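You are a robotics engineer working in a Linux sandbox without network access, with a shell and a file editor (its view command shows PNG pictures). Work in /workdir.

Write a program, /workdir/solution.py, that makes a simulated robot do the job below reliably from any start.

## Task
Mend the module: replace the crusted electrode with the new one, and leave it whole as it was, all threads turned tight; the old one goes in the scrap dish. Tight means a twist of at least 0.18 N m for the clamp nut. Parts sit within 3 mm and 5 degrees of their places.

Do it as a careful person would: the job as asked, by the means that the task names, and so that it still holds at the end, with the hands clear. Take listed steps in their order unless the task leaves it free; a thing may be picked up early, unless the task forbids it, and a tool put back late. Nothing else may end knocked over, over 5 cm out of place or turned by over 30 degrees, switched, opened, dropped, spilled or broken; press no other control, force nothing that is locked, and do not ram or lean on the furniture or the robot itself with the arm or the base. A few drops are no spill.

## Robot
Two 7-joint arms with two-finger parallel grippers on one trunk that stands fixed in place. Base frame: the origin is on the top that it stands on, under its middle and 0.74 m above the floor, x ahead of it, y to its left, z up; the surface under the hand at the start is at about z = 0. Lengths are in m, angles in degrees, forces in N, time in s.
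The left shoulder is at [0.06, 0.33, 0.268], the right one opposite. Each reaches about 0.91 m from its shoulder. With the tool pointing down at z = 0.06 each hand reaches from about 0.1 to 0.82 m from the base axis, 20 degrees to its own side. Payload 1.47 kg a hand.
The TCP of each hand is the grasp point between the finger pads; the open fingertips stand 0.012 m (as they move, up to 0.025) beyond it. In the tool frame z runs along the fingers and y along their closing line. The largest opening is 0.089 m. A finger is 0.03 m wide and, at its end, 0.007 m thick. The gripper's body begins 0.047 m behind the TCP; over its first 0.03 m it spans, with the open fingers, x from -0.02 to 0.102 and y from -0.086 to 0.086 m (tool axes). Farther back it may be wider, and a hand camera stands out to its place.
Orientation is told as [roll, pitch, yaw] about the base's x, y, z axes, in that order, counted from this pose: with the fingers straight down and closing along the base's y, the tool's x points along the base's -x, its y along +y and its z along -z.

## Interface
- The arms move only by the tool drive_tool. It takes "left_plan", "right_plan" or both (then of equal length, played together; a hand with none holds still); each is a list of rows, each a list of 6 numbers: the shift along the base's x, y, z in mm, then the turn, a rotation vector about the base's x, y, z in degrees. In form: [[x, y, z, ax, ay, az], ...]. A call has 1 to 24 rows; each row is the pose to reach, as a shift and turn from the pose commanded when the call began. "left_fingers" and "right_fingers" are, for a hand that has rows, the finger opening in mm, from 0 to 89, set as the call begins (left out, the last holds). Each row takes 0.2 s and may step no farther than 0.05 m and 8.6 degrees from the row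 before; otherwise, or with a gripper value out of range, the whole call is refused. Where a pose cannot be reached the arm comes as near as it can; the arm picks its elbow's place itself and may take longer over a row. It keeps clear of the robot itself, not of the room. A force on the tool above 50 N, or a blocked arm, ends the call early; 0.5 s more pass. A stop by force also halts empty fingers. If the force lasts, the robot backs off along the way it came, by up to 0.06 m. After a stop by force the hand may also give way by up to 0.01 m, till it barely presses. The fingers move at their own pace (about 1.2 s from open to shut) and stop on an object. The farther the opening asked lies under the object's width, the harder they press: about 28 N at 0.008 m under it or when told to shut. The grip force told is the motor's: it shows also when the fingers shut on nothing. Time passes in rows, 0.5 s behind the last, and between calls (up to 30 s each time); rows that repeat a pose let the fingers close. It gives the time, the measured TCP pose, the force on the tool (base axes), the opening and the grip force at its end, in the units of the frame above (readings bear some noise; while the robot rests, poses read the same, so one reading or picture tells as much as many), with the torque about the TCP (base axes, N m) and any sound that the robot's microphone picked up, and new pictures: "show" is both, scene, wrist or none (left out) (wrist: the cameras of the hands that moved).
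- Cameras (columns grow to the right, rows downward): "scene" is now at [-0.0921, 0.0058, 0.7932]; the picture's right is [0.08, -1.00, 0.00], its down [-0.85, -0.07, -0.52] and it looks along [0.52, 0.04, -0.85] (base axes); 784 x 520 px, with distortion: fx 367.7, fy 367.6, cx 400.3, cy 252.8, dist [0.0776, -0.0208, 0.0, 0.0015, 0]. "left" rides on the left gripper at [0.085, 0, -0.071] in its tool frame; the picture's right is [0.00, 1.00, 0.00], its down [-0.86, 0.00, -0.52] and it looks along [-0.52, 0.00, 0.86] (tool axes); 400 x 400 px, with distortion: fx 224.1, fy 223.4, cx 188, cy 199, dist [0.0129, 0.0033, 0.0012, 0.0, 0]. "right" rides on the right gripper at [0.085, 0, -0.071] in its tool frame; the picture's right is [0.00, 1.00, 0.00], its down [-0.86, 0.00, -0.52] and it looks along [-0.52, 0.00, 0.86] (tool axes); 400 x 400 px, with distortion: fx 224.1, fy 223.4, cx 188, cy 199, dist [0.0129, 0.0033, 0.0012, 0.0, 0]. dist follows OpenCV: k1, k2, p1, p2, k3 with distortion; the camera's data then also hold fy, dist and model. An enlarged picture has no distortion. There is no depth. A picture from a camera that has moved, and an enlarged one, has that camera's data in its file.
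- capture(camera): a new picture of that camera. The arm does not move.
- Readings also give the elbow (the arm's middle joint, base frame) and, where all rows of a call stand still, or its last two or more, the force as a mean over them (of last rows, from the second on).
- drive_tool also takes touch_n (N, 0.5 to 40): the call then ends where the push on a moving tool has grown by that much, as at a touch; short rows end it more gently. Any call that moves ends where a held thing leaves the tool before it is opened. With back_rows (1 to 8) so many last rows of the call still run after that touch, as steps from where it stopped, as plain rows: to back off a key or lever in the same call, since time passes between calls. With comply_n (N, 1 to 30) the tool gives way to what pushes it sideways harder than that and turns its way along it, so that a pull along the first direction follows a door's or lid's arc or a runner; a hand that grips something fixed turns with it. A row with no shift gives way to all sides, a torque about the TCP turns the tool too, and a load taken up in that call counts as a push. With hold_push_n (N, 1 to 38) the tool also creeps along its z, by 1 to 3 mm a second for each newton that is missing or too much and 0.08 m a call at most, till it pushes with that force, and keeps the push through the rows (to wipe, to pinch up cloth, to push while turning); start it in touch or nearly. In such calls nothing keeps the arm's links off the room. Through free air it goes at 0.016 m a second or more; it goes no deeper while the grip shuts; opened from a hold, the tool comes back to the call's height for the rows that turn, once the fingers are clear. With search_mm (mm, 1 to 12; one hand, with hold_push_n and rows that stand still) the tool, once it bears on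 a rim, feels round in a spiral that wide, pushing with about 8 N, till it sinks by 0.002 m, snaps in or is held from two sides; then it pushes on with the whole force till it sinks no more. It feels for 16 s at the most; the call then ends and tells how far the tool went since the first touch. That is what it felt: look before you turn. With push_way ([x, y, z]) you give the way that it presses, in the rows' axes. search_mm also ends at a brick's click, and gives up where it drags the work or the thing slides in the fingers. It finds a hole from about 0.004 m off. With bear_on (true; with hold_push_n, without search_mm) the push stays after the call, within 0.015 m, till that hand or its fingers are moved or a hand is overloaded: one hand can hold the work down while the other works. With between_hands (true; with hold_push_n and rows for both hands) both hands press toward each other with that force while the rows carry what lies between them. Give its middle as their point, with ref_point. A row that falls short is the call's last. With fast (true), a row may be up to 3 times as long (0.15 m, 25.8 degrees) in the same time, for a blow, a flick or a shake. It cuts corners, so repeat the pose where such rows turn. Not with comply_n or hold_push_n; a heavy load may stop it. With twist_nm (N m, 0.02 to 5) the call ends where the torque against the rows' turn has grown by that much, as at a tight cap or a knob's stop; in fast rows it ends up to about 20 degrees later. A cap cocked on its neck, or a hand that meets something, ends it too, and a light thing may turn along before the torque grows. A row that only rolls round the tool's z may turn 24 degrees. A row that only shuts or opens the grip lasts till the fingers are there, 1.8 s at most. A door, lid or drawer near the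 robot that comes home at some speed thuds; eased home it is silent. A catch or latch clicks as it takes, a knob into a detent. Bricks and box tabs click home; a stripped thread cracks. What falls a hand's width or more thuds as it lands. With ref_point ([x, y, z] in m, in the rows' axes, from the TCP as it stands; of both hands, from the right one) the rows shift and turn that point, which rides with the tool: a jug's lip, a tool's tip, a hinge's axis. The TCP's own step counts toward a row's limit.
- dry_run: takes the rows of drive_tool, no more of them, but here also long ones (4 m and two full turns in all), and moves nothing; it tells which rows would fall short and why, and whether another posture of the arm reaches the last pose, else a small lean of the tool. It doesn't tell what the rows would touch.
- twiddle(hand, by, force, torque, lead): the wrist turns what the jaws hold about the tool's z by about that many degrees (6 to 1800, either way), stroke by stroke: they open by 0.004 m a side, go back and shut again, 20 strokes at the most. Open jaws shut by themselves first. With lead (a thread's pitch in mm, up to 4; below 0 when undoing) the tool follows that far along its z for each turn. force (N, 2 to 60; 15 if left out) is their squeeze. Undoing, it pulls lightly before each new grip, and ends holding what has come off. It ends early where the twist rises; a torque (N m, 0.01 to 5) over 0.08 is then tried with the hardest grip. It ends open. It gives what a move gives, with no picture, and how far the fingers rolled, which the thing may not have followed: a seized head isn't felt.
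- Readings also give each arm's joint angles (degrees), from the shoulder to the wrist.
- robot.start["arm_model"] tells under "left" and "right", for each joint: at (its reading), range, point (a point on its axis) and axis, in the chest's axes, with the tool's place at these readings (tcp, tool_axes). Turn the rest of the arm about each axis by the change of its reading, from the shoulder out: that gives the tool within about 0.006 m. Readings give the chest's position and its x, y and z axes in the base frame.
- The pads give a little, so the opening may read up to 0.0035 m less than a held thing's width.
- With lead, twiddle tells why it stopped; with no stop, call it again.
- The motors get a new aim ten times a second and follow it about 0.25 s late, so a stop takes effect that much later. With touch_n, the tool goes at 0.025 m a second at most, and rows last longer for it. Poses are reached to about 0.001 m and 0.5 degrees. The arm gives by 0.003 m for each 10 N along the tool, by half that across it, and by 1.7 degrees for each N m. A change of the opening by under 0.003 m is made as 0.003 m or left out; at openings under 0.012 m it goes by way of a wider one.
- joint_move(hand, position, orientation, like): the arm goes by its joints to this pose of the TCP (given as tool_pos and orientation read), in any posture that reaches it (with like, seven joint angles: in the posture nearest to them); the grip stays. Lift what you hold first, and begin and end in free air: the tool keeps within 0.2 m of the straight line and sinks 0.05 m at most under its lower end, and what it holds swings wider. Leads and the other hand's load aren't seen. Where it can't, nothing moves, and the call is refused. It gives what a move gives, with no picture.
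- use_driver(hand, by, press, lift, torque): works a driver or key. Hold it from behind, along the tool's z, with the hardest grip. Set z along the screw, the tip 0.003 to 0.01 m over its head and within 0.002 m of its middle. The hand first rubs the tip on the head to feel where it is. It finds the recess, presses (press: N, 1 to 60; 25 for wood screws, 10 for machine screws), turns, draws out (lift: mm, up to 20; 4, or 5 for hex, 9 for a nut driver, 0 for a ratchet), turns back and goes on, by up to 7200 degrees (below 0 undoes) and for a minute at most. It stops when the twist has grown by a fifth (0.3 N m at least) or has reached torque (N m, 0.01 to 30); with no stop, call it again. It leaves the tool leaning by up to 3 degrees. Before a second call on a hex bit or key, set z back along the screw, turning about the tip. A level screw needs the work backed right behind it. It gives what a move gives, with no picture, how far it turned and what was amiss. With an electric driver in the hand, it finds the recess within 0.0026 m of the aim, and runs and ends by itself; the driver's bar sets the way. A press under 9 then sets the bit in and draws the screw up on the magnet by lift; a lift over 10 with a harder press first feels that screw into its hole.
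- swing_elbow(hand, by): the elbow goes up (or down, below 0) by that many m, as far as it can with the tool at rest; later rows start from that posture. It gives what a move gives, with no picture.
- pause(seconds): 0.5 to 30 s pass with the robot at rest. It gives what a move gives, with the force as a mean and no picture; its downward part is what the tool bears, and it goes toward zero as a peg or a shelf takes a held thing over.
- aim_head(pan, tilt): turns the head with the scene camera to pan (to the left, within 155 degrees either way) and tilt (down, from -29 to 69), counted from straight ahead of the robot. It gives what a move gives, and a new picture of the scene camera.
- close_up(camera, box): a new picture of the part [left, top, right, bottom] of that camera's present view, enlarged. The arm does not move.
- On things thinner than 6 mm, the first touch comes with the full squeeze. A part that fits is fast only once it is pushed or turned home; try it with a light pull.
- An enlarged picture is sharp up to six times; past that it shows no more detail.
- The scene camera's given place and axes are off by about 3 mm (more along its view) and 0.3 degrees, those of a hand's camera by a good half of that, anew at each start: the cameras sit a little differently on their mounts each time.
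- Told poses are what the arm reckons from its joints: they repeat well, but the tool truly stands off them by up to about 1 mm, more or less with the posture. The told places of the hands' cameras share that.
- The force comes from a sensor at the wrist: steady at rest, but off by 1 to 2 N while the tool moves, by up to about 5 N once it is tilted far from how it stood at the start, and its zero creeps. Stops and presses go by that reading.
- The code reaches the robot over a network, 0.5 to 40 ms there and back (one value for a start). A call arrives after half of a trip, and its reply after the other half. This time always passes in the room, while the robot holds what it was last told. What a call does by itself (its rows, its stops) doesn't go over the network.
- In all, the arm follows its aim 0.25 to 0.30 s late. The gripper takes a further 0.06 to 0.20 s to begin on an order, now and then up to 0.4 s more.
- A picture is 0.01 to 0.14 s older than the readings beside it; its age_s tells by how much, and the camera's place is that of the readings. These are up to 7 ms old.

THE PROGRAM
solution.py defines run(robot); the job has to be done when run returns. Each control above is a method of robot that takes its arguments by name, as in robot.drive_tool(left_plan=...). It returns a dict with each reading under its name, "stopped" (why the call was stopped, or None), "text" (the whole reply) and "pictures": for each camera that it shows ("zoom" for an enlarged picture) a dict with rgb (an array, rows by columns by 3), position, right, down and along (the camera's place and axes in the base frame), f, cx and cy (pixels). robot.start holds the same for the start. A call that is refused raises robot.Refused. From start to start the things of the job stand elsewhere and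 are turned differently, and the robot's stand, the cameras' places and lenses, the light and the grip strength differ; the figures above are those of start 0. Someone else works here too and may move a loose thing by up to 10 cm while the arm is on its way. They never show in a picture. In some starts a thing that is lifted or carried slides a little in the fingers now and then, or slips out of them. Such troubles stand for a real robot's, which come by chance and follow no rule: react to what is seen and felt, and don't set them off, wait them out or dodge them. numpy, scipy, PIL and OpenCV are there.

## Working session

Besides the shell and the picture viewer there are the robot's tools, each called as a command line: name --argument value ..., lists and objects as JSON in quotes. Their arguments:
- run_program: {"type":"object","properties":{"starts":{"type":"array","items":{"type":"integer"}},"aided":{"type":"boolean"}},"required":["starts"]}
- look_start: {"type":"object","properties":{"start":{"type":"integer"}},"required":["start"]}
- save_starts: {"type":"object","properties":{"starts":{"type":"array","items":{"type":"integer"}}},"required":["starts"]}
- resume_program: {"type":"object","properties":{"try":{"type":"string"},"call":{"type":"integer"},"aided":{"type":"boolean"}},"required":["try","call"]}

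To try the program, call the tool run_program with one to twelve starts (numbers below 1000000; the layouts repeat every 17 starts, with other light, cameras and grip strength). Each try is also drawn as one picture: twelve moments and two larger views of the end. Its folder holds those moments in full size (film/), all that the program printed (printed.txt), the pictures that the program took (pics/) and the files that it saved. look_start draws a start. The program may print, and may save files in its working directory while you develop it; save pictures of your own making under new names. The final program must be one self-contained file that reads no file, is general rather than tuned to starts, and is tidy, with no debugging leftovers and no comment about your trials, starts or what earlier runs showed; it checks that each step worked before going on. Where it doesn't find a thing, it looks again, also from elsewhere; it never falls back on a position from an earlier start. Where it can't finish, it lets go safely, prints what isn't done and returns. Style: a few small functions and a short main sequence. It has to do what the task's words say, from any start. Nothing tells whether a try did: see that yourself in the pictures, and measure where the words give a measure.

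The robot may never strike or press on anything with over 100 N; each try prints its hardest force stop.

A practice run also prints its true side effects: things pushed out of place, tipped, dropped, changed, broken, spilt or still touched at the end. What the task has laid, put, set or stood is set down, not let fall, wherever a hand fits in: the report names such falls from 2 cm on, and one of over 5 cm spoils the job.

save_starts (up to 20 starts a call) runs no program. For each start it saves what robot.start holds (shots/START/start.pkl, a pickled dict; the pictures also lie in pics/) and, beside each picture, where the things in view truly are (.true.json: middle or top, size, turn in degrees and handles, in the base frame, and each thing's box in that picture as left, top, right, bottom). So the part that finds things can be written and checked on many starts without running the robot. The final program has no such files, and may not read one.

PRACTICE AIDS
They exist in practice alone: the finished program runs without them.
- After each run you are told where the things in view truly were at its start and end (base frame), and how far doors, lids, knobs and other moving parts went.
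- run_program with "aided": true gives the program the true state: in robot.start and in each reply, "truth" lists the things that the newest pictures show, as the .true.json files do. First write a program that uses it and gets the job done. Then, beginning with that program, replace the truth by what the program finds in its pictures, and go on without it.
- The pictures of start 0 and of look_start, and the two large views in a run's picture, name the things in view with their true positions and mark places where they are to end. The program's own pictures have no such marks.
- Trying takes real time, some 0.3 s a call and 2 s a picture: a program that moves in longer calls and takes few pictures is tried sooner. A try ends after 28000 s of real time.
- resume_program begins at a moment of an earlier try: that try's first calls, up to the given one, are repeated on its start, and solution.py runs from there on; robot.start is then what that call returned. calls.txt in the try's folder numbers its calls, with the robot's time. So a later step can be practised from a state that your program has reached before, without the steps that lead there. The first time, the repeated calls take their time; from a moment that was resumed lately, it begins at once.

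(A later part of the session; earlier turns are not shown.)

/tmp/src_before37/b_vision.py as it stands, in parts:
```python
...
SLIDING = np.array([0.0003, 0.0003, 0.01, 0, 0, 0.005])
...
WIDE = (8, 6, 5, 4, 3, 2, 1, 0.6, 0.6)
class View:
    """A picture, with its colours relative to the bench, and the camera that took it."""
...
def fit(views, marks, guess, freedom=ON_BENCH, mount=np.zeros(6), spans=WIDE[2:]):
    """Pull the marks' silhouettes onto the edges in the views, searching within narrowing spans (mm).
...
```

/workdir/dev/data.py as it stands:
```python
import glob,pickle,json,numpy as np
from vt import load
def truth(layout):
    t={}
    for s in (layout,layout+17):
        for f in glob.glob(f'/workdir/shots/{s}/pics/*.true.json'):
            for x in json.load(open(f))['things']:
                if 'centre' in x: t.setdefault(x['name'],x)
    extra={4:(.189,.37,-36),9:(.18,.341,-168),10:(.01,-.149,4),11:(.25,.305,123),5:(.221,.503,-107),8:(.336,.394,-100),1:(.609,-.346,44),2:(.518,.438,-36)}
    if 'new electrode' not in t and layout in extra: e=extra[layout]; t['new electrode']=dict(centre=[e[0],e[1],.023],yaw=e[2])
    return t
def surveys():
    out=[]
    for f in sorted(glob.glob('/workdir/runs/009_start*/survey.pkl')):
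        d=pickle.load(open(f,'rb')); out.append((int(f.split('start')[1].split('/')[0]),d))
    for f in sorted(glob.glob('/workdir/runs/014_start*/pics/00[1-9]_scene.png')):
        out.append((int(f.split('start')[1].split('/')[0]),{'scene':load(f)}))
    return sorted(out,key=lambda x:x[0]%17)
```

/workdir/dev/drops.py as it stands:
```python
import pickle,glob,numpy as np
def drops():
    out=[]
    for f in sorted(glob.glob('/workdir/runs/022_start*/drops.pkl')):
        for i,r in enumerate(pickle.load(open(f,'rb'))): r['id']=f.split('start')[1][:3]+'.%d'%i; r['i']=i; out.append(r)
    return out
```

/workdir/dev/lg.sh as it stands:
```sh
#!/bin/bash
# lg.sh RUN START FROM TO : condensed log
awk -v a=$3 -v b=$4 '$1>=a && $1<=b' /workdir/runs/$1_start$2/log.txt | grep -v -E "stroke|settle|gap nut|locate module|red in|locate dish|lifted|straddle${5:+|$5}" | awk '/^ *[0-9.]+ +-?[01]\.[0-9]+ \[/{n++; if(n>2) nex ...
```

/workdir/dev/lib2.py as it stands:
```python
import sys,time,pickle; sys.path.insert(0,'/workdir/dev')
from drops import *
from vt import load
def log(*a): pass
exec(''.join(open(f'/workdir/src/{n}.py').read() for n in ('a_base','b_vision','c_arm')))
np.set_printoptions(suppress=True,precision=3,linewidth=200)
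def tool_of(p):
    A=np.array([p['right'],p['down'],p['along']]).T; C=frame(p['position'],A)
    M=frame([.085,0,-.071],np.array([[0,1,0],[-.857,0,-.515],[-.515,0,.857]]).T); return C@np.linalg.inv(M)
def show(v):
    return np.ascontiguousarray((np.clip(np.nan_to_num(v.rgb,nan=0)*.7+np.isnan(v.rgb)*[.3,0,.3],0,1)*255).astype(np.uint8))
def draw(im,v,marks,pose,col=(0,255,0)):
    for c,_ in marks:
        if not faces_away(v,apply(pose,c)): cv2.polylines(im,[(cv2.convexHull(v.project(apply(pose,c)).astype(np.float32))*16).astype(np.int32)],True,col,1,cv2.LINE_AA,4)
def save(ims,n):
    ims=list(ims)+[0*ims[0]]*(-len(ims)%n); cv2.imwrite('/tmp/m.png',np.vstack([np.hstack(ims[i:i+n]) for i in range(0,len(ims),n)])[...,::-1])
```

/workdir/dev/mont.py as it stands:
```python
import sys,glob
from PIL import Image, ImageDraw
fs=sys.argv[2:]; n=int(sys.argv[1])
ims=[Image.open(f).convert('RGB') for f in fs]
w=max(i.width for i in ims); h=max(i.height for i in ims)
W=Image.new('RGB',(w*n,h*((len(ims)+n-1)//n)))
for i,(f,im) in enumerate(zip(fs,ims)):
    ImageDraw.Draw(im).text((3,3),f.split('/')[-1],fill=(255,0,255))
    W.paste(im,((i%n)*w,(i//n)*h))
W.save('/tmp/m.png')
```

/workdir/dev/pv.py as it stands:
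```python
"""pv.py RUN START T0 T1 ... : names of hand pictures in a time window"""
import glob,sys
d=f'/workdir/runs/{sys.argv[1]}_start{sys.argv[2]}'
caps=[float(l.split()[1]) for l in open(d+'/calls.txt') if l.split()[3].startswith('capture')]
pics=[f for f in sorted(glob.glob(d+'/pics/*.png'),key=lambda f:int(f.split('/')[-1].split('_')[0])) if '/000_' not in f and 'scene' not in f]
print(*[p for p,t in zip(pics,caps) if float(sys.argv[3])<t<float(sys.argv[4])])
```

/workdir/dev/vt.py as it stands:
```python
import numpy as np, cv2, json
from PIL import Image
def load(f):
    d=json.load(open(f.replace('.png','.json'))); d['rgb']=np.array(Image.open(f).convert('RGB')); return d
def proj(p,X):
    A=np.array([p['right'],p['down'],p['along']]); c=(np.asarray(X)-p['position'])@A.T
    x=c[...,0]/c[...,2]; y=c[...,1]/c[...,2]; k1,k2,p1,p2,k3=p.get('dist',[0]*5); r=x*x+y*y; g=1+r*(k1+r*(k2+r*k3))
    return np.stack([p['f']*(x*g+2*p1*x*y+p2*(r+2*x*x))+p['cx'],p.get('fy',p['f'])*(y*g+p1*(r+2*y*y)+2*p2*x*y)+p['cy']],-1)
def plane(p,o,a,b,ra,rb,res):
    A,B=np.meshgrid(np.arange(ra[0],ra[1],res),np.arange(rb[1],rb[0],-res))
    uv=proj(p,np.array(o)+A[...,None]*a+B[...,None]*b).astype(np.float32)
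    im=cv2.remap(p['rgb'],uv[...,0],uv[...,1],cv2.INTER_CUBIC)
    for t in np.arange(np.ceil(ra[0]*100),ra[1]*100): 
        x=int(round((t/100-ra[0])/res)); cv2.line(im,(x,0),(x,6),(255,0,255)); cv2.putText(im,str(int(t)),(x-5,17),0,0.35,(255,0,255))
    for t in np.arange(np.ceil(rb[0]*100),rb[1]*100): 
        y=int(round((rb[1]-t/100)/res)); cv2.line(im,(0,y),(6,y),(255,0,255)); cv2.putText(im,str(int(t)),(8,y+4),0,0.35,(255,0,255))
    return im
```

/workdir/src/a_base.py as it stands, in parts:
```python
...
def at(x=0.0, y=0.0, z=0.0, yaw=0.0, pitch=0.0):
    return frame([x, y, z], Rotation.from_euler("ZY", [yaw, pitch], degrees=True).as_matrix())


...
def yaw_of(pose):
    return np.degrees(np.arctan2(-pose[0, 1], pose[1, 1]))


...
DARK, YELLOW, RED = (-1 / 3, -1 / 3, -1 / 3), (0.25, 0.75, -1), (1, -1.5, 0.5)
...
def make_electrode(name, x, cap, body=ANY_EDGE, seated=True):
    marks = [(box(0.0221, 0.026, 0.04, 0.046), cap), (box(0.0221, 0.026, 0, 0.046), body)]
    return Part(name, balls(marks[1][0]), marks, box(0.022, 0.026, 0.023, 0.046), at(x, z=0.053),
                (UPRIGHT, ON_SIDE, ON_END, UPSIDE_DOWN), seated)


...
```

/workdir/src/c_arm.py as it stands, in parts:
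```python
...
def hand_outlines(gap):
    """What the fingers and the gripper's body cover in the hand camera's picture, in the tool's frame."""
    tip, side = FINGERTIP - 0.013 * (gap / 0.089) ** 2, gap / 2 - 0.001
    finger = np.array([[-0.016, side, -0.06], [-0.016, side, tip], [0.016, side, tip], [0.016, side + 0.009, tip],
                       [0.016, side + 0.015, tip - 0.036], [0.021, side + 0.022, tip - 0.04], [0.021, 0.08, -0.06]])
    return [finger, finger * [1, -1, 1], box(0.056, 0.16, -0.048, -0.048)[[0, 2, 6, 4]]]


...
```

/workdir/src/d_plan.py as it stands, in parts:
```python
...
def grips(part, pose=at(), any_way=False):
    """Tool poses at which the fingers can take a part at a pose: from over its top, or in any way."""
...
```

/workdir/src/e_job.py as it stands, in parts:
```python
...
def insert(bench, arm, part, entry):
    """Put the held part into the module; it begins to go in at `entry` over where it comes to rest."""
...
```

```bash
cd /workdir; bash dev/lg.sh 041 656 50 130 | head -30; echo ...; bash dev/lg.sh 041 656 360 480 | head -44; echo ...; bash dev/lg.sh 041 656 680 900 | head -70
```

```text
  52.8 take cover left lean 0 tilt 0
  60.0 gap cover 0.014 27.5 [0.2 0.1 0.2]
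  60.0 hold cover 0.46 (0.4 0.1 0.0 | -0.0 0.0 0.3) knob [ 0.1 -0.  17.5]
  62.1   sound pop
  62.1 slip cover at [0.238 0.072 0.071] stopped in row 7 (left hand): the held thing left the tool; the commanded pose is now the measured one
  62.1 SETBACK the cover slipped out of the fingers
  65.5 travel left [0.51, 0.64, 0.88, 0.57, 0.52, 0.54] 6 0.51 2
  68.6 travel left [0.2, 0.61, 0.91, 0.3, 0.15] 5 0.15 4
  73.3 travel left [0.48, 0.62, 0.85, 0.56, 0.52, 0.54] 6 0.48 2
  75.0 travel left [0.8, 1.15, 1.13, 0.79, 0.48, 0.34] 6 0.34 4
  80.3 inspect cover [{[0.237, 0.072, 0.101], 'yaw': -127.0, 'tilt': 0}]
  80.3     0.71 [0.237 0.072 0.045] tilt 0 te 0.1 0.2 yaw 0.1 z 0.101/0.100 tilt 0/0
  80.3     0.60 [0.237 0.072 0.045] tilt 0 te 0.1 0.2 yaw 0.2 z 0.101/0.100 tilt 0/0
  81.6 take cover left lean 0 tilt 0
  90.9 gap cover 0.014 27.7 [ 0.1 -0.2  0.5]
  90.9 hold cover 0.54 (0.1 0.5 0.0 | -0.0 0.0 -0.4) knob [ 0.4  0.  17.4]
  92.9 carry cover 32 up to 0.263, ends 0.016 over
 106.2 set_down cover True (0.7 -0.1 4.8 | -0.1 0.3 -0.4) [0.38 0.27 0.  ] 0
 110.1 == take a nut off
 111.5 travel left [0.07, 0.03] 2 0.03 4
...
 360.0 == take the bar off
 361.5 take bar left lean 0 tilt 0
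 370.3 gap bar 0.02 27.8 [-0.8  0.1  0.4]
 370.3 hold bar 0.74 (0.6 0.6 -0.0 | -0.0 -0.0 -0.0) knob [-0.  -0.  19.7]
 372.3 carry bar 49 up to 0.167, ends 0.016 over
 376.1 slip bar at [0.33  0.123 0.131] stopped in row 16 (left hand): the held thing left the tool; the commanded pose is now the measured one
 376.1 SETBACK the bar slipped out of the fingers
 392.4 inspect bar [{[0.373, 0.069, 0.006], 'yaw': -123.0, 'tilt': 0}]
 392.4     0.89 [ 0.373  0.069 -0.   ] tilt 0 te 0.4 -0.1 yaw -0.4 z 0.006/0.006 tilt 0/0
 392.4     0.89 [ 0.373  0.069 -0.   ] tilt 0 te 0.4 -0.1 yaw -0.4 z 0.006/0.006 tilt 0/0
 392.4 == find the crusted el
 420.1 direction [0.93 0.43]
 420.1 confirm crusted el 0.92 (0.1 0.2 0.0 | 0.0 -0.0 0.0)
 420.1 == scrap the crusted el
 427.6 take crusted el left lean 0 tilt 0
 436.8 gap crusted el 0.026 28.0 [-0.8  0.8  0.8]
 436.8 hold crusted el 0.31 (-0.9 -5.7 -0.0 | -0.0 0.0 -1.7) knob [ 0.3 -0.  13.6]
 438.8 carry crusted el 41 up to 0.166, ends 0.024 over
 450.5 carry crusted el 4 up to 0.069, ends 0.012 over
 455.4 set_down crusted el True (0.1 -0.4 -0.3 | -0.0 0.1 -0.1) [ 0.22  -0.217  0.004] 0
 463.0 == fit the new el
 463.0 travel left [30.99, 4.56, 0.06] 3 0.06 4
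 465.3 SETBACK joint_move was refused: it found no way there; nothing moved
 465.3 travel left [4.21, 0.04] 2 0.04 3
 465.3 SETBACK joint_move was refused: it found no way there; nothing moved
 476.6 locate new el 1.0 (-0.2 3.8 0.0 | -0.0 -0.0 3.1) te -0.3 -0.7 yaw -0.1 z 0.023/0.023 tilt 0/0
 476.6 take new el right lean 45 tilt 0
...
 687.5 confirm bar 0.99 (-0.1 -0.0 -0.0 | 0.0 -0.0 -0.0)
 687.5 == screw a nut tight
 693.8 locate nut 0.0 (1.9 -2.9 -0.0 | 0.0 0.0 -0.1) te -44.0 27.1 yaw 36.9 z 0.008/0.008 tilt 0/0
 693.8    sighted 0.84 (45.6 -30.9 -0.0 | 0.0 -0.0 -59.5) te -0.2 -1.0 yaw -22.5 z 0.008/0.008 tilt 0/0
 696.1 locate nut 0.74 (-0.2 0.2 -0.0 | -0.0 -0.0 -2.4) te -0.5 -0.8 yaw -24.9 z 0.008/0.008 tilt 0/0
 696.1 take nut left lean 0 tilt 0
 703.4 locate nut 0.73 (-0.0 0.8 -0.0 | -0.0 -0.0 -0.8) te -0.5 -0.0 yaw -25.7 z 0.008/0.008 tilt 0/0
 706.6 SETBACK the left hand touched something on its way down
 718.0 locate nut 0.94 (0.6 -0.4 -0.0 | 0.0 0.0 -4.6) te 0.1 -0.4 yaw -30.3 z 0.008/0.008 tilt 0/0
 718.0 take nut left lean 33 tilt 0
 725.4 locate nut 0.86 (-0.4 -0.3 -0.0 | 0.0 -0.0 -1.4) te -0.3 -0.7 yaw -31.7 z 0.008/0.008 tilt 0/0
 730.9 collar 0.62
 730.9 SETBACK the nut is upside down
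 741.3 locate nut 0.75 (0.1 0.1 -0.0 | 0.0 -0.0 0.3) te -0.2 -0.6 yaw -31.3 z 0.008/0.008 tilt 0/180
 741.3 take nut left lean 30 tilt 180
 748.8 locate nut 0.73 (-0.4 0.2 -0.0 | -0.0 -0.0 -0.5) te -0.6 -0.4 yaw -31.8 z 0.008/0.008 tilt 0/180
 755.8 hold nut 0.76 (0.7 0.7 -0.4 | -0.1 0.0 -0.1) knob [ 7.1 -0.  22.3]
 757.0 carry nut None
 764.0 travel left [69.91, 42.77, 0.06] 3 0.06 4
 783.7 set_down nut True (-0.1 0.2 7.2 | 0.0 0.1 0.3) [0.532 0.34  0.014] 90
 791.6 locate nut 0.49 (1.2 -0.6 0.0 | 0.0 0.0 4.8) te 0.7 0.9 yaw -86.0 z 0.014/0.014 tilt 90/90
 791.6    sighted 0.65 (-13.1 9.9 -0.0 | -0.0 0.0 -179.0) te 2.1 -0.6 yaw -89.8 z 0.014/0.014 tilt 90/90
 794.3 locate nut 0.3 (-1.5 -0.1 -0.0 | 0.0 0.0 0.0) te 0.6 -0.7 yaw -89.7 z 0.014/0.014 tilt 90/90
 794.3 take nut left lean 57 tilt 90
 802.0 locate nut 0.8 (1.4 -0.3 -0.0 | 0.0 0.0 -0.3) te 2.0 -1.0 yaw 90.0 z 0.014/0.014 tilt 90/90
 808.8 hold nut 0.47 (-0.2 0.4 -0.2 | -0.2 -0.0 0.1) knob [ 1.   0.  26.2]
 810.0 carry nut None
 814.4 travel left [60.35, 39.23, 0.06] 3 0.06 4
 832.8 set_down nut True (0.6 -0.2 1.0 | -0.3 0.1 0.0) [0.36 0.01 0.  ] 0
 844.7 locate nut 0.8 (0.3 0.6 -0.0 | 0.0 -0.0 -1.3) te -0.6 -0.4 yaw -47.2 z 0.008/0.008 tilt 0/0
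 844.7 take nut left lean 0 tilt 0
 851.8 locate nut 0.0 (1.0 -1.4 0.0 | 0.0 0.0 -0.1) te -16.6 -50.8 yaw -44.3 z 0.008/0.008 tilt 0/0
 851.8    sighted 0.7 (17.1 48.9 -0.0 | 0.0 0.0 -106.7) te -0.6 -0.6 yaw 29.1 z 0.008/0.008 tilt 0/0
 851.8 SETBACK the nut has moved
 866.6 locate nut 0.84 (1.2 0.1 -0.0 | -0.0 0.0 -1.0) te 0.6 -0.4 yaw 28.1 z 0.008/0.008 tilt 0/0
 866.6 take nut left lean 0 tilt 0
 873.7 locate nut 0.76 (0.0 0.3 -0.0 | -0.0 0.0 -2.3) te 0.6 -0.2 yaw 25.8 z 0.008/0.008 tilt 0/0
 876.9 collar 0.03
 878.3 hold nut 0.67 (0.2 0.5 0.0 | -0.0 -0.0 2.6) knob [ 0.7  0.  18. ]
 879.5 carry nut 17 up to 0.165, ends 0.021 over
 885.7 hold nut 0.69 (0.1 -0.2 -0.2 | 0.0 0.0 0.0) knob [ 0.9  0.5 18. ]
 890.8 hold nut 0.66 (0.1 0.0 -0.0 | -0.0 -0.0 0.0) knob [ 1.   0.3 17.8]
 890.8 is_down nut (0.9 0.5 3.8 | 0.1 -0.2 0.1) [ 1.6  1.4 -0.6]
 896.2 is_down nut (0.6 1.1 0.5 | -0.2 -0.4 -0.3) [1.3 5.1 5.4]
```

```bash
cd /workdir; awk '$1>=670 && $1<=730' runs/041_start646/log.txt | grep -v "settle" | cut -c1-170 | head -30; grep -h "tight \|pressed\|sound" runs/041_start6*/log.txt | awk '{$1=""; print}' | cut -c1-90 | sort | uniq -c | sort -k2,2 | head -70
```

```text
 670.2 locate module 0.8 (0.3 0.2 -0.0 | 0.0 -0.0 -0.0) truth err 0.0 0.4 yaw 0.6 z 0.061/0.025 tilt 0/0
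 674.9 locate nut 0.82 (-0.3 -0.1 -0.0 | -0.0 -0.0 -2.4) truth err -0.1 0.9 yaw 87.6 z 0.008/0.008 tilt 0/0
 674.9 take nut left lean 0 tilt 0
 682.2 locate nut 0.73 (0.5 6.5 -0.0 | -0.0 -0.0 -10.3) truth err 0.4 -8.6 yaw 77.2 z 0.008/0.008 tilt 0/0
 688.0 collar 0.0
 689.5 gap nut 0.0156 0.0 [ 0.3 -0.5 -0.2]
 689.5 SETBACK the fingers missed the nut
 708.4 inspect nut [{'centre': [0.564, -0.057, 0.119], 'yaw': -72.0, 'tilt': 0}, {'centre': [0.278, 0.1, 0.008], 'yaw': 10.0, 'tilt': 0}]
 708.4     0.93 [ 0.278  0.1   -0.   ] tilt 0 truth err -0.1 0.1 yaw -53.5 z 0.008/0.008 tilt 0/0
 708.4     0.36 [0.27  0.107 0.014] tilt 90 truth err -0.6 0.2 yaw 33.8 z 0.008/0.014 tilt 0/90
 708.4     0.28 [0.286 0.104 0.014] tilt 90 truth err -0.2 -1.7 yaw -68.8 z 0.008/0.014 tilt 0/90
 708.4     0.09 [ 0.393 -0.017  0.117] tilt 0 truth err 115.1 -116.6 yaw -26.4 z 0.008/0.125 tilt 0/0
 708.4     -0.13 [ 0.278  0.1   -0.001] tilt 2 truth err -0.2 0.2 yaw -54.7 z 0.008/0.007 tilt 0/2
 713.8 locate module 0.74 (-0.0 -0.5 -0.0 | 0.0 -0.0 -0.0) truth err 0.0 -0.1 yaw 0.6 z 0.061/0.025 tilt 0/0
 721.9 locate nut 0.86 (-0.1 -0.2 -0.0 | -0.0 -0.0 -1.4) truth err -0.1 -0.2 yaw -55.0 z 0.008/0.008 tilt 0/0
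 721.9 take nut left lean 0 tilt 0
 729.8 locate nut 0.77 (0.5 0.2 -0.0 | -0.0 -0.0 -8.8) truth err 0.3 0.1 yaw -63.8 z 0.008/0.008 tilt 0/0
      1  pressed 3 [-4.1 3.1 12.5] snap
      1  pressed 4 [-5.6 -6.1 15.5] snap
      1  pressed 4 [-6.5 -4.4 14.8] snap
      1  pressed 5 [-11.5 -3.2 20. ] snap
      1  pressed 5 [-6.3 9.2 22.9] snap
      1  pressed 5 [-7.2 9.5 22.8] snap
      1  pressed 5 [-8.7 -2.7 15.1] snap
      1  pressed 5 [-9.3 4.6 17.7] snap
      1  pressed 6 [-9.4 -5.7 18.6] snap
      1  pressed 7 [-12.4 4.8 26.4] snap
      1  pressed 7 [-6.7 6.5 20.1] snap
      1  pressed 8 [-5.6 5.9 23.1] snap
     12  sound pop
     12  sound snap
      1  tight 0 0.34 -0.01 [-0.1 -0.2 -0.2]
      1  tight 0 0.36 -0.01 [ 0.1 -1.1 0.4]
      1  tight 0 0.41 0.0 [-0.5 -0.4 -0.5]
      1  tight 1 0.36 0.0 [-0.5 -0.9 -0.1]
      1  tight 1 0.4 -0.01 [ 0. -0.5 0. ]
      1  tight 11 0.37 0.0 [ 0.7 2.8 -5.1]
      1  tight 12 0.34 -0.01 [ 3.7 -0.7 -0.4]
      1  tight 13 0.39 -0.01 [-3.1 0.1 -3.5]
      1  tight 14 0.37 -0.02 [ 0.1 -0.3 -0.2]
      1  tight 14 0.4 0.02 [ 1.1 -0.2 -5.4]
      1  tight 16 0.4 0.01 [ 3.4 -0.9 -0.2]
      1  tight 19 0.39 0.0 [-0.6 -0.5 0.4]
      1  tight 2 0.41 0.01 [-0.2 -0.2 1.2]
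      1  tight 2 0.44 0.01 [-0.2 -0.5 0.4]
      1  tight 3 0.45 0.0 [ 2.3 -2.5 0.3]
      1  tight 4 0.35 -0.02 [ 0.4 -0.2 -0.2]
      1  tight 4 0.37 -0.02 [ 0.3 -0.5 -0.1]
      1  tight 6 0.35 -0.01 [ 1.4 0.7 -0.3]
      1  tight 6 0.38 0.0 [-0.5 -0.7 0.1]
      1  tight 7 0.36 0.01 [ 3. -1.4 -0.4]
      1  tight 8 0.36 0.02 [ 2.7 -1.4 0.2]
      1  tight 8 0.37 0.0 [ 0.4 -2.3 0.3]
      1  tight 9 0.33 -0.01 [-1.3 -1.4 0.8]
      1  tight 9 0.35 0.0 [-0.7 -0.5 -3.5]
```

```bash
cd /workdir; awk '$2>=455 && $2<=478' runs/041_start656/calls.txt; awk '$1>=455 && $1<=478' runs/041_start656/log.txt | cut -c1-160; echo; awk '$2>=398 && $2<=432' runs/037_start639/calls.txt; echo;  awk '$2>=395 && $2<=422' runs/038_start639/calls.txt; grep -c refused runs/0[234]*/log.txt | grep -v ":0"
```

```text
238 455.4 s drive_tool
239 456.6 s drive_tool
240 458.0 s drive_tool
241 460.4 s drive_tool
242 463.0 s joint_move
243 463.1 s capture
244 465.3 s joint_move
245 469.0 s joint_move
246 470.4 s joint_move
247 473.5 s joint_move
248 476.6 s joint_move
249 476.6 s capture
250 478.0 s drive_tool
 455.4 set_down crusted electrode True (0.1 -0.4 -0.3 | -0.0 0.1 -0.1) [ 0.22  -0.217  0.004] 0
 463.0 locate dish 1.0 (0.4 1.7 0.0 | 0.0 0.0 -0.0) truth err -0.4 -0.0 yaw 0.5 z 0.013/0.011 tilt 0/0
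 463.0 red in dish 0.0275
 463.0 == fit the new electrode
 463.0 travel left [30.99, 4.56, 0.06] 3 0.06 4
 465.3 SETBACK joint_move was refused: it found no way there; nothing moved
 465.3 travel left [4.21, 0.04] 2 0.04 3
 465.3 SETBACK joint_move was refused: it found no way there; nothing moved
 476.6 locate new electrode 1.0 (-0.2 3.8 0.0 | -0.0 -0.0 3.1) truth err -0.3 -0.7 yaw -0.1 z 0.023/0.023 tilt 0/0
 476.6 take new electrode right lean 45 tilt 0

203 398.7 s drive_tool
204 399.5 s drive_tool
205 401.8 s drive_tool
206 402.8 s drive_tool
207 404.1 s drive_tool
208 406.5 s drive_tool
209 407.6 s joint_move
210 413.6 s joint_move
211 414.6 s joint_move
212 414.6 s capture
213 419.5 s joint_move
214 422.6 s joint_move
215 425.6 s joint_move
216 428.7 s joint_move
217 428.7 s capture
218 430.3 s drive_tool

206 395.5 s drive_tool
207 397.9 s drive_tool
208 400.6 s joint_move
209 400.6 s capture
210 402.8 s joint_move
211 406.5 s joint_move
212 410.4 s joint_move
213 413.3 s joint_move
214 416.3 s joint_move
215 419.4 s joint_move
216 419.4 s capture
217 421.0 s drive_tool
runs/021_start310/log.txt:2
runs/026_start310/log.txt:1
runs/026_start314/log.txt:7
runs/027_start520/log.txt:1
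runs/028_start537/log.txt:1
runs/028_start554/log.txt:1
runs/029_start564/log.txt:2
runs/030_start583/log.txt:4
runs/030_start588/log.txt:1
runs/034_start605/log.txt:5
runs/036_start616/log.txt:3
runs/036_start622/log.txt:1
runs/038_start639/log.txt:1
runs/041_start656/log.txt:2
```

```bash
cd /workdir; python3 dev/pv.py 037 631 380 432; python3 dev/pv.py 037 631 470 505;  python3 dev/mont.py 4 $(python3 dev/pv.py 037 631 388 432) $(python3 dev/pv.py 037 631 472 503)
```

```text
/workdir/runs/037_start631/pics/232_left.png /workdir/runs/037_start631/pics/235_left.png /workdir/runs/037_start631/pics/242_left.png /workdir/runs/037_start631/pics/247_left.png /workdir/runs/037_start631/pics/253_left.png /workdir/runs/037_start631/pics/255_left.png /workdir/runs/037_start631/pics/257_left.png /workdir/runs/037_start631/pics/259_left.png /workdir/runs/037_start631/pics/262_left.png
/workdir/runs/037_start631/pics/284_left.png /workdir/runs/037_start631/pics/291_left.png /workdir/runs/037_start631/pics/297_left.png
```

View /tmp/m.png

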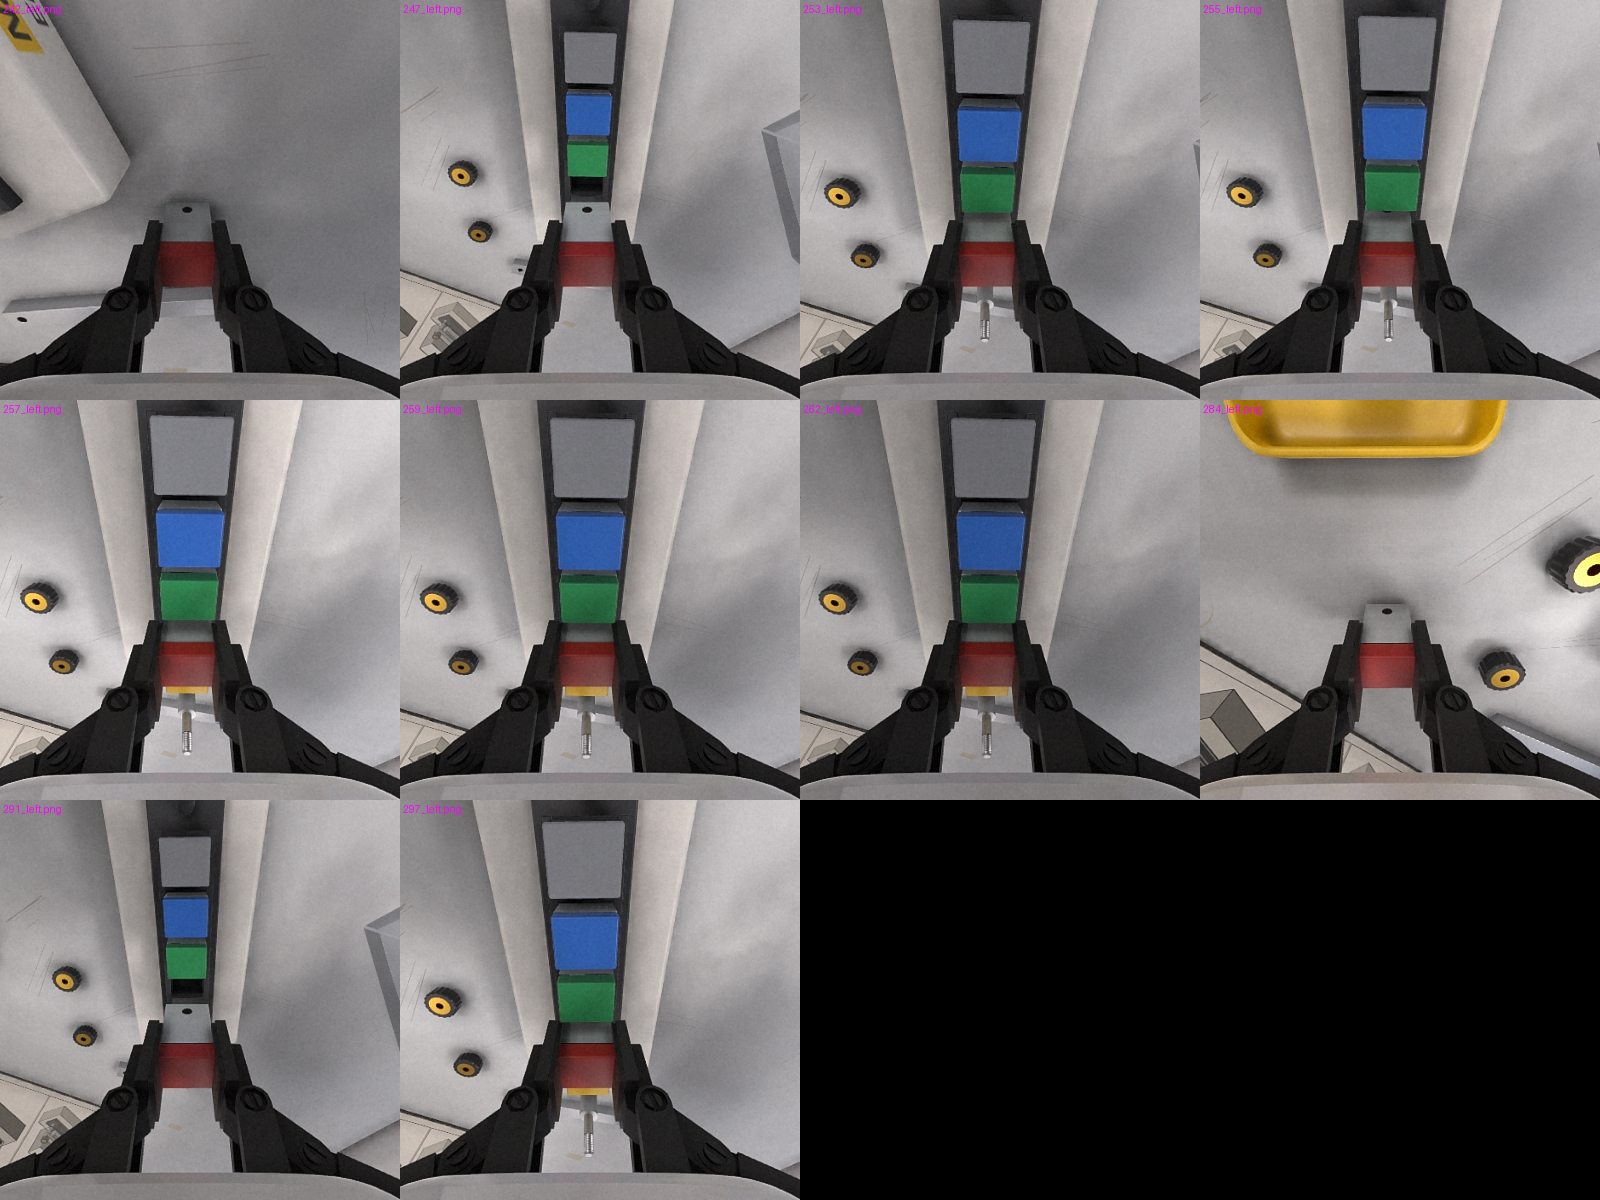

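```bash
cd /workdir/dev; cat > /tmp/h.py <<'E'
import sys; sys.path.insert(0,'/workdir/dev')
from off import *
from vt import load
from lib2 import tool_of
e=make_electrode('new',0,RED)
for n in (242,247,253,255,257,259,262,284,291,297):
    p=load(f'/workdir/runs/037_start631/pics/{n}_left.png'); T=tool_of(p); v=View(p,np.eye(4),T,hand_outlines(.026))
    hold=np.linalg.inv(grips(e)[0])
    out=[]
    for dz in (-.004,0,.004):
        pose,(s,),_=fit([v],e.marks,at(z=dz)@T@hold,SLIDING,spans=WIDE); out.append('%.2f/%.1f'%(s,1000*(pose-T@hold)[2,3]))
    print(n,T[:3,3].round(4),round(yaw_of(T),1),'bottom z %.4f'%(T@hold)[2,3],out)
E
python3 /tmp/h.py; grep -h "is_down new\|hold new" ../runs/041_start6*/log.txt | cut -c1-120 | head -60
```

```text
242 [0.519 0.438 0.048] -35.9 bottom z -0.0004 ['0.33/-1.4', '0.33/-1.4', '0.33/-1.4']
247 [0.371 0.406 0.165] -12.8 bottom z 0.1170 ['0.42/-1.4', '0.42/-1.4', '0.42/-1.4']
253 [0.37  0.406 0.123] -12.8 bottom z 0.0753 ['0.30/-1.4', '0.30/-1.4', '0.30/-1.4']
255 [0.37  0.404 0.123] -13.0 bottom z 0.0753 ['0.30/-1.3', '0.30/-1.3', '0.30/-1.3']
257 [0.37  0.406 0.117] -13.3 bottom z 0.0685 ['0.28/-1.4', '0.28/-1.3', '0.28/-1.3']
259 [0.369 0.406 0.115] -13.1 bottom z 0.0671 ['0.27/-1.4', '0.27/-1.4', '0.27/-1.4']
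262 [0.37  0.406 0.115] -13.1 bottom z 0.0672 ['0.28/-1.4', '0.28/-1.4', '0.28/-1.4']
284 [0.402 0.17  0.048] 1.4 bottom z -0.0004 ['0.33/-0.6', '0.33/-0.6', '0.33/-0.6']
291 [0.369 0.406 0.165] -14.6 bottom z 0.1168 ['0.36/-0.6', '0.36/-0.6', '0.36/-0.6']
297 [0.369 0.406 0.116] -14.7 bottom z 0.0682 ['0.28/-0.6', '0.28/-0.6', '0.28/-0.5']
 421.2 hold new electrode 0.45 (-0.0 0.1 -0.0 | -0.0 0.0 0.2) knob [-0.1  0.  13.3]
 430.1 hold new electrode 0.52 (0.0 0.0 0.0 | 0.0 -0.0 -0.0) knob [-0.1  0.1 13.3]
 437.9 hold new electrode 0.39 (0.1 0.0 -0.2 | 0.0 -0.0 -0.0) knob [-0.1  0.2 13.3]
 437.9 is_down new electrode (0.2 0.9 3.5 | 0.1 0.0 -0.2) [-0.6  1.2 -0.9]
 455.5 is_down new electrode (0.1 0.9 0.1 | -0.3 0.5 -0.9) [-1.5  1.7  1.7]
 414.6 hold new electrode 0.61 (0.4 1.0 0.2 | 0.2 0.0 -0.3) knob [-4.9  0.  18.7]
 458.1 hold new electrode 0.5 (0.5 0.2 -0.0 | -0.0 -0.0 -0.5) knob [ 0.4  0.  13.3]
 471.7 hold new electrode 0.52 (0.1 0.2 -1.0 | 0.0 -0.0 0.0) knob [ 0.8  0.2 13.3]
 477.1 hold new electrode 0.43 (0.1 0.0 0.1 | -0.0 0.0 0.0) knob [ 0.9  0.4 12.3]
 477.1 is_down new electrode (1.6 -1.0 13.4 | -0.0 -0.6 -0.3) [ 0.6 -0.8 -0.6]
 492.6 is_down new electrode (1.6 -0.9 1.0 | -0.1 -0.6 0.5) [ 0.7 -1.4  1.2]
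 419.3 hold new electrode 0.32 (0.9 -0.4 -0.6 | 0.3 -0.0 0.4) knob [ 4.7 -0.  18.7]
 473.3 hold new electrode 0.4 (0.0 -0.5 -0.0 | 0.0 -0.0 1.3) knob [-0.2  0.  13.5]
 481.8 hold new electrode 0.42 (-0.0 -0.0 -0.0 | -0.0 0.0 -0.0) knob [-0.2 -0.5 13.5]
 490.0 is_down new electrode (-0.2 -0.6 -0.1 | 0.0 0.0 0.0) [ 0.2 -1.1  0.5]
 401.5 hold new electrode 0.41 (-0.2 0.1 0.0 | -0.0 -0.0 -0.5) knob [-0.1  0.  14. ]
 410.6 hold new electrode 0.4 (0.0 -0.0 0.1 | -0.0 0.0 0.0) knob [-0.3  0.1 14. ]
 417.4 hold new electrode 0.29 (0.1 -0.0 -0.3 | -0.0 -0.0 0.0) knob [-0.3  0.1 14.1]
 417.4 is_down new electrode (-0.6 0.2 13.9 | 0.1 -0.1 0.3) [-0.4  0.9  0.4]
 436.0 is_down new electrode (-1.1 0.7 -0.1 | -1.4 -0.5 0.5) [ 0.7 -0.1  1.1]
 445.9 hold new electrode 0.47 (-0.0 0.2 0.0 | -0.5 0.0 -1.3) knob [ 3. -0. 17.]
 491.7 hold new electrode 0.6 (0.9 0.4 0.0 | 0.0 0.0 -0.1) knob [ 0.2  0.  13.9]
 510.5 hold new electrode 0.51 (0.1 0.0 0.0 | 0.0 -0.0 -0.0) knob [ 1.1  0.4 13.9]
 516.8 hold new electrode 0.37 (0.1 -0.0 -0.2 | 0.0 -0.0 -0.0) knob [ 1.1  0.4 13.9]
 516.8 is_down new electrode (-0.8 -0.0 16.3 | -0.0 0.1 -0.0) [-1.1 -0.1  0.1]
 520.6 is_down new electrode (-2.2 -0.1 0.4 | 0.2 0.1 -0.5) [-0.5 -0.3  0.4]
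 425.0 hold new electrode 0.56 (0.2 -0.6 0.0 | 0.0 0.0 0.3) knob [ 0.2  0.  13.1]
 436.0 hold new electrode 0.46 (-0.0 0.1 -0.3 | -0.0 0.0 -0.0) knob [ 0.4 -0.6 13.1]
 442.6 hold new electrode 0.4 (0.1 -0.0 0.4 | -0.0 -0.0 0.0) knob [ 0.4 -0.5 12.9]
 442.6 is_down new electrode (1.2 -0.2 6.9 | -0.1 -0.5 -0.1) [ 2.4 -1.4 -1.3]
 460.4 is_down new electrode (0.8 0.5 0.4 | 1.1 -0.5 0.1) [4.9 6.  3.1]
 409.4 hold new electrode 0.48 (0.2 -0.2 -0.0 | -0.0 -0.0 0.2) knob [ 0.6  0.  13.9]
 417.7 hold new electrode 0.41 (-0.0 -0.0 0.1 | 0.0 -0.0 -0.0) knob [ 0.7 -0.2 13.9]
 425.9 is_down new electrode (0.3 -0.2 -0.1 | 0.4 0.1 0.3) [-0.7 -0.3  1.1]
 397.9 hold new electrode 0.51 (-0.0 -0.2 0.0 | 0.0 0.0 0.5) knob [ 0.4 -0.  13.6]
 405.8 hold new electrode 0.36 (0.0 -0.0 -0.4 | 0.0 0.0 0.0) knob [ 0.4 -0.2 13.6]
 412.3 hold new electrode 0.33 (0.1 -0.0 0.2 | -0.0 -0.0 -0.0) knob [ 0.4 -0.2 13.2]
 412.3 is_down new electrode (-0.4 0.2 14.7 | -0.3 0.1 -0.2) [-0.8  0.1 -0.4]
 415.6 is_down new electrode (-0.6 0.3 0.6 | -0.4 0.2 -0.3) [-0.4 -0.3 -0.6]
 400.7 hold new electrode 0.67 (-0.5 -0.3 -0.5 | -0.4 0.0 0.4) knob [-6.7  0.  16.2]
 439.7 hold new electrode 0.46 (0.3 -0.0 -0.0 | 0.0 0.0 2.6) knob [ 0.2 -0.  13.5]
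 451.1 hold new electrode 0.42 (0.0 -0.1 -0.0 | -0.0 0.0 -0.0) knob [ 0.5 -0.  13.5]
 456.3 hold new electrode 0.36 (0.1 -0.1 -0.1 | -0.0 0.0 -0.0) knob [ 0.5 -0.1 13.5]
 456.3 is_down new electrode (-0.0 -0.1 16.5 | 0.2 -0.0 0.0) [ 0.  -0.2  0.3]
 460.3 is_down new electrode (-0.7 0.5 0.2 | 0.0 -0.1 -0.8) [0.8 0.1 0.4]
 423.6 hold new electrode 0.48 (-1.9 -0.7 1.2 | 1.0 0.0 1.5) knob [ 4.9  0.  17.5]
 481.0 hold new electrode 0.53 (-0.3 -0.4 0.0 | -0.0 0.0 0.6) knob [-0.1  0.  13.5]
 493.7 hold new electrode 0.4 (0.0 0.2 0.3 | -0.0 -0.0 0.0) knob [-0.5 -0.4 13.5]
 499.6 hold new electrode 0.32 (0.1 0.0 -0.2 | -0.0 -0.0 0.0) knob [-0.5 -0.3 13.8]
 499.6 is_down new electrode (-0.5 -0.5 13.9 | -0.1 0.1 -0.1) [-0.8 -0.3 -0.4]
 505.2 is_down new electrode (-0.9 -0.6 -0.3 | 0.1 -0.5 -0.7) [0.4 0.3 0.7]
 434.1 hold new electrode 0.66 (0.0 -0.0 0.0 | 0.0 -0.0 -0.1) knob [ 0.1  0.  13.7]
 441.9 hold new electrode 0.42 (0.0 -0.0 0.2 | 0.0 -0.0 0.0) knob [ 0.1 -0.  13.7]
 448.7 hold new electrode 0.44 (0.1 -0.0 -0.1 | -0.0 0.0 -0.0) knob [ 0.1 -0.1 13.9]
 448.7 is_down new electrode (-0.6 -0.5 14.9 | 0.1 0.0 -0.1) [-0.6 -0.2  0.3]
 452.4 is_down new electrode (-1.6 -1.3 -0.2 | 0.0 0.1 0.4) [-0.1  0.3  0.6]
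 490.9 hold new electrode 0.81 (-0.2 0.3 -0.2 | -10.0 0.0 10.0) knob [-6.8 -0.  17.7]
 552.0 hold new electrode 0.64 (0.7 0.3 0.0 | -0.0 -0.0 0.1) knob [-0.4 -0.  14. ]
 562.0 hold new electrode 0.41 (-0.0 0.0 -0.0 | 0.0 0.0 -0.0) knob [ 0.3  0.3 14. ]
 568.7 hold new electrode 0.26 (0.1 -0.0 0.2 | 0.0 0.0 -0.0) knob [ 0.3  0.3 14. ]
```

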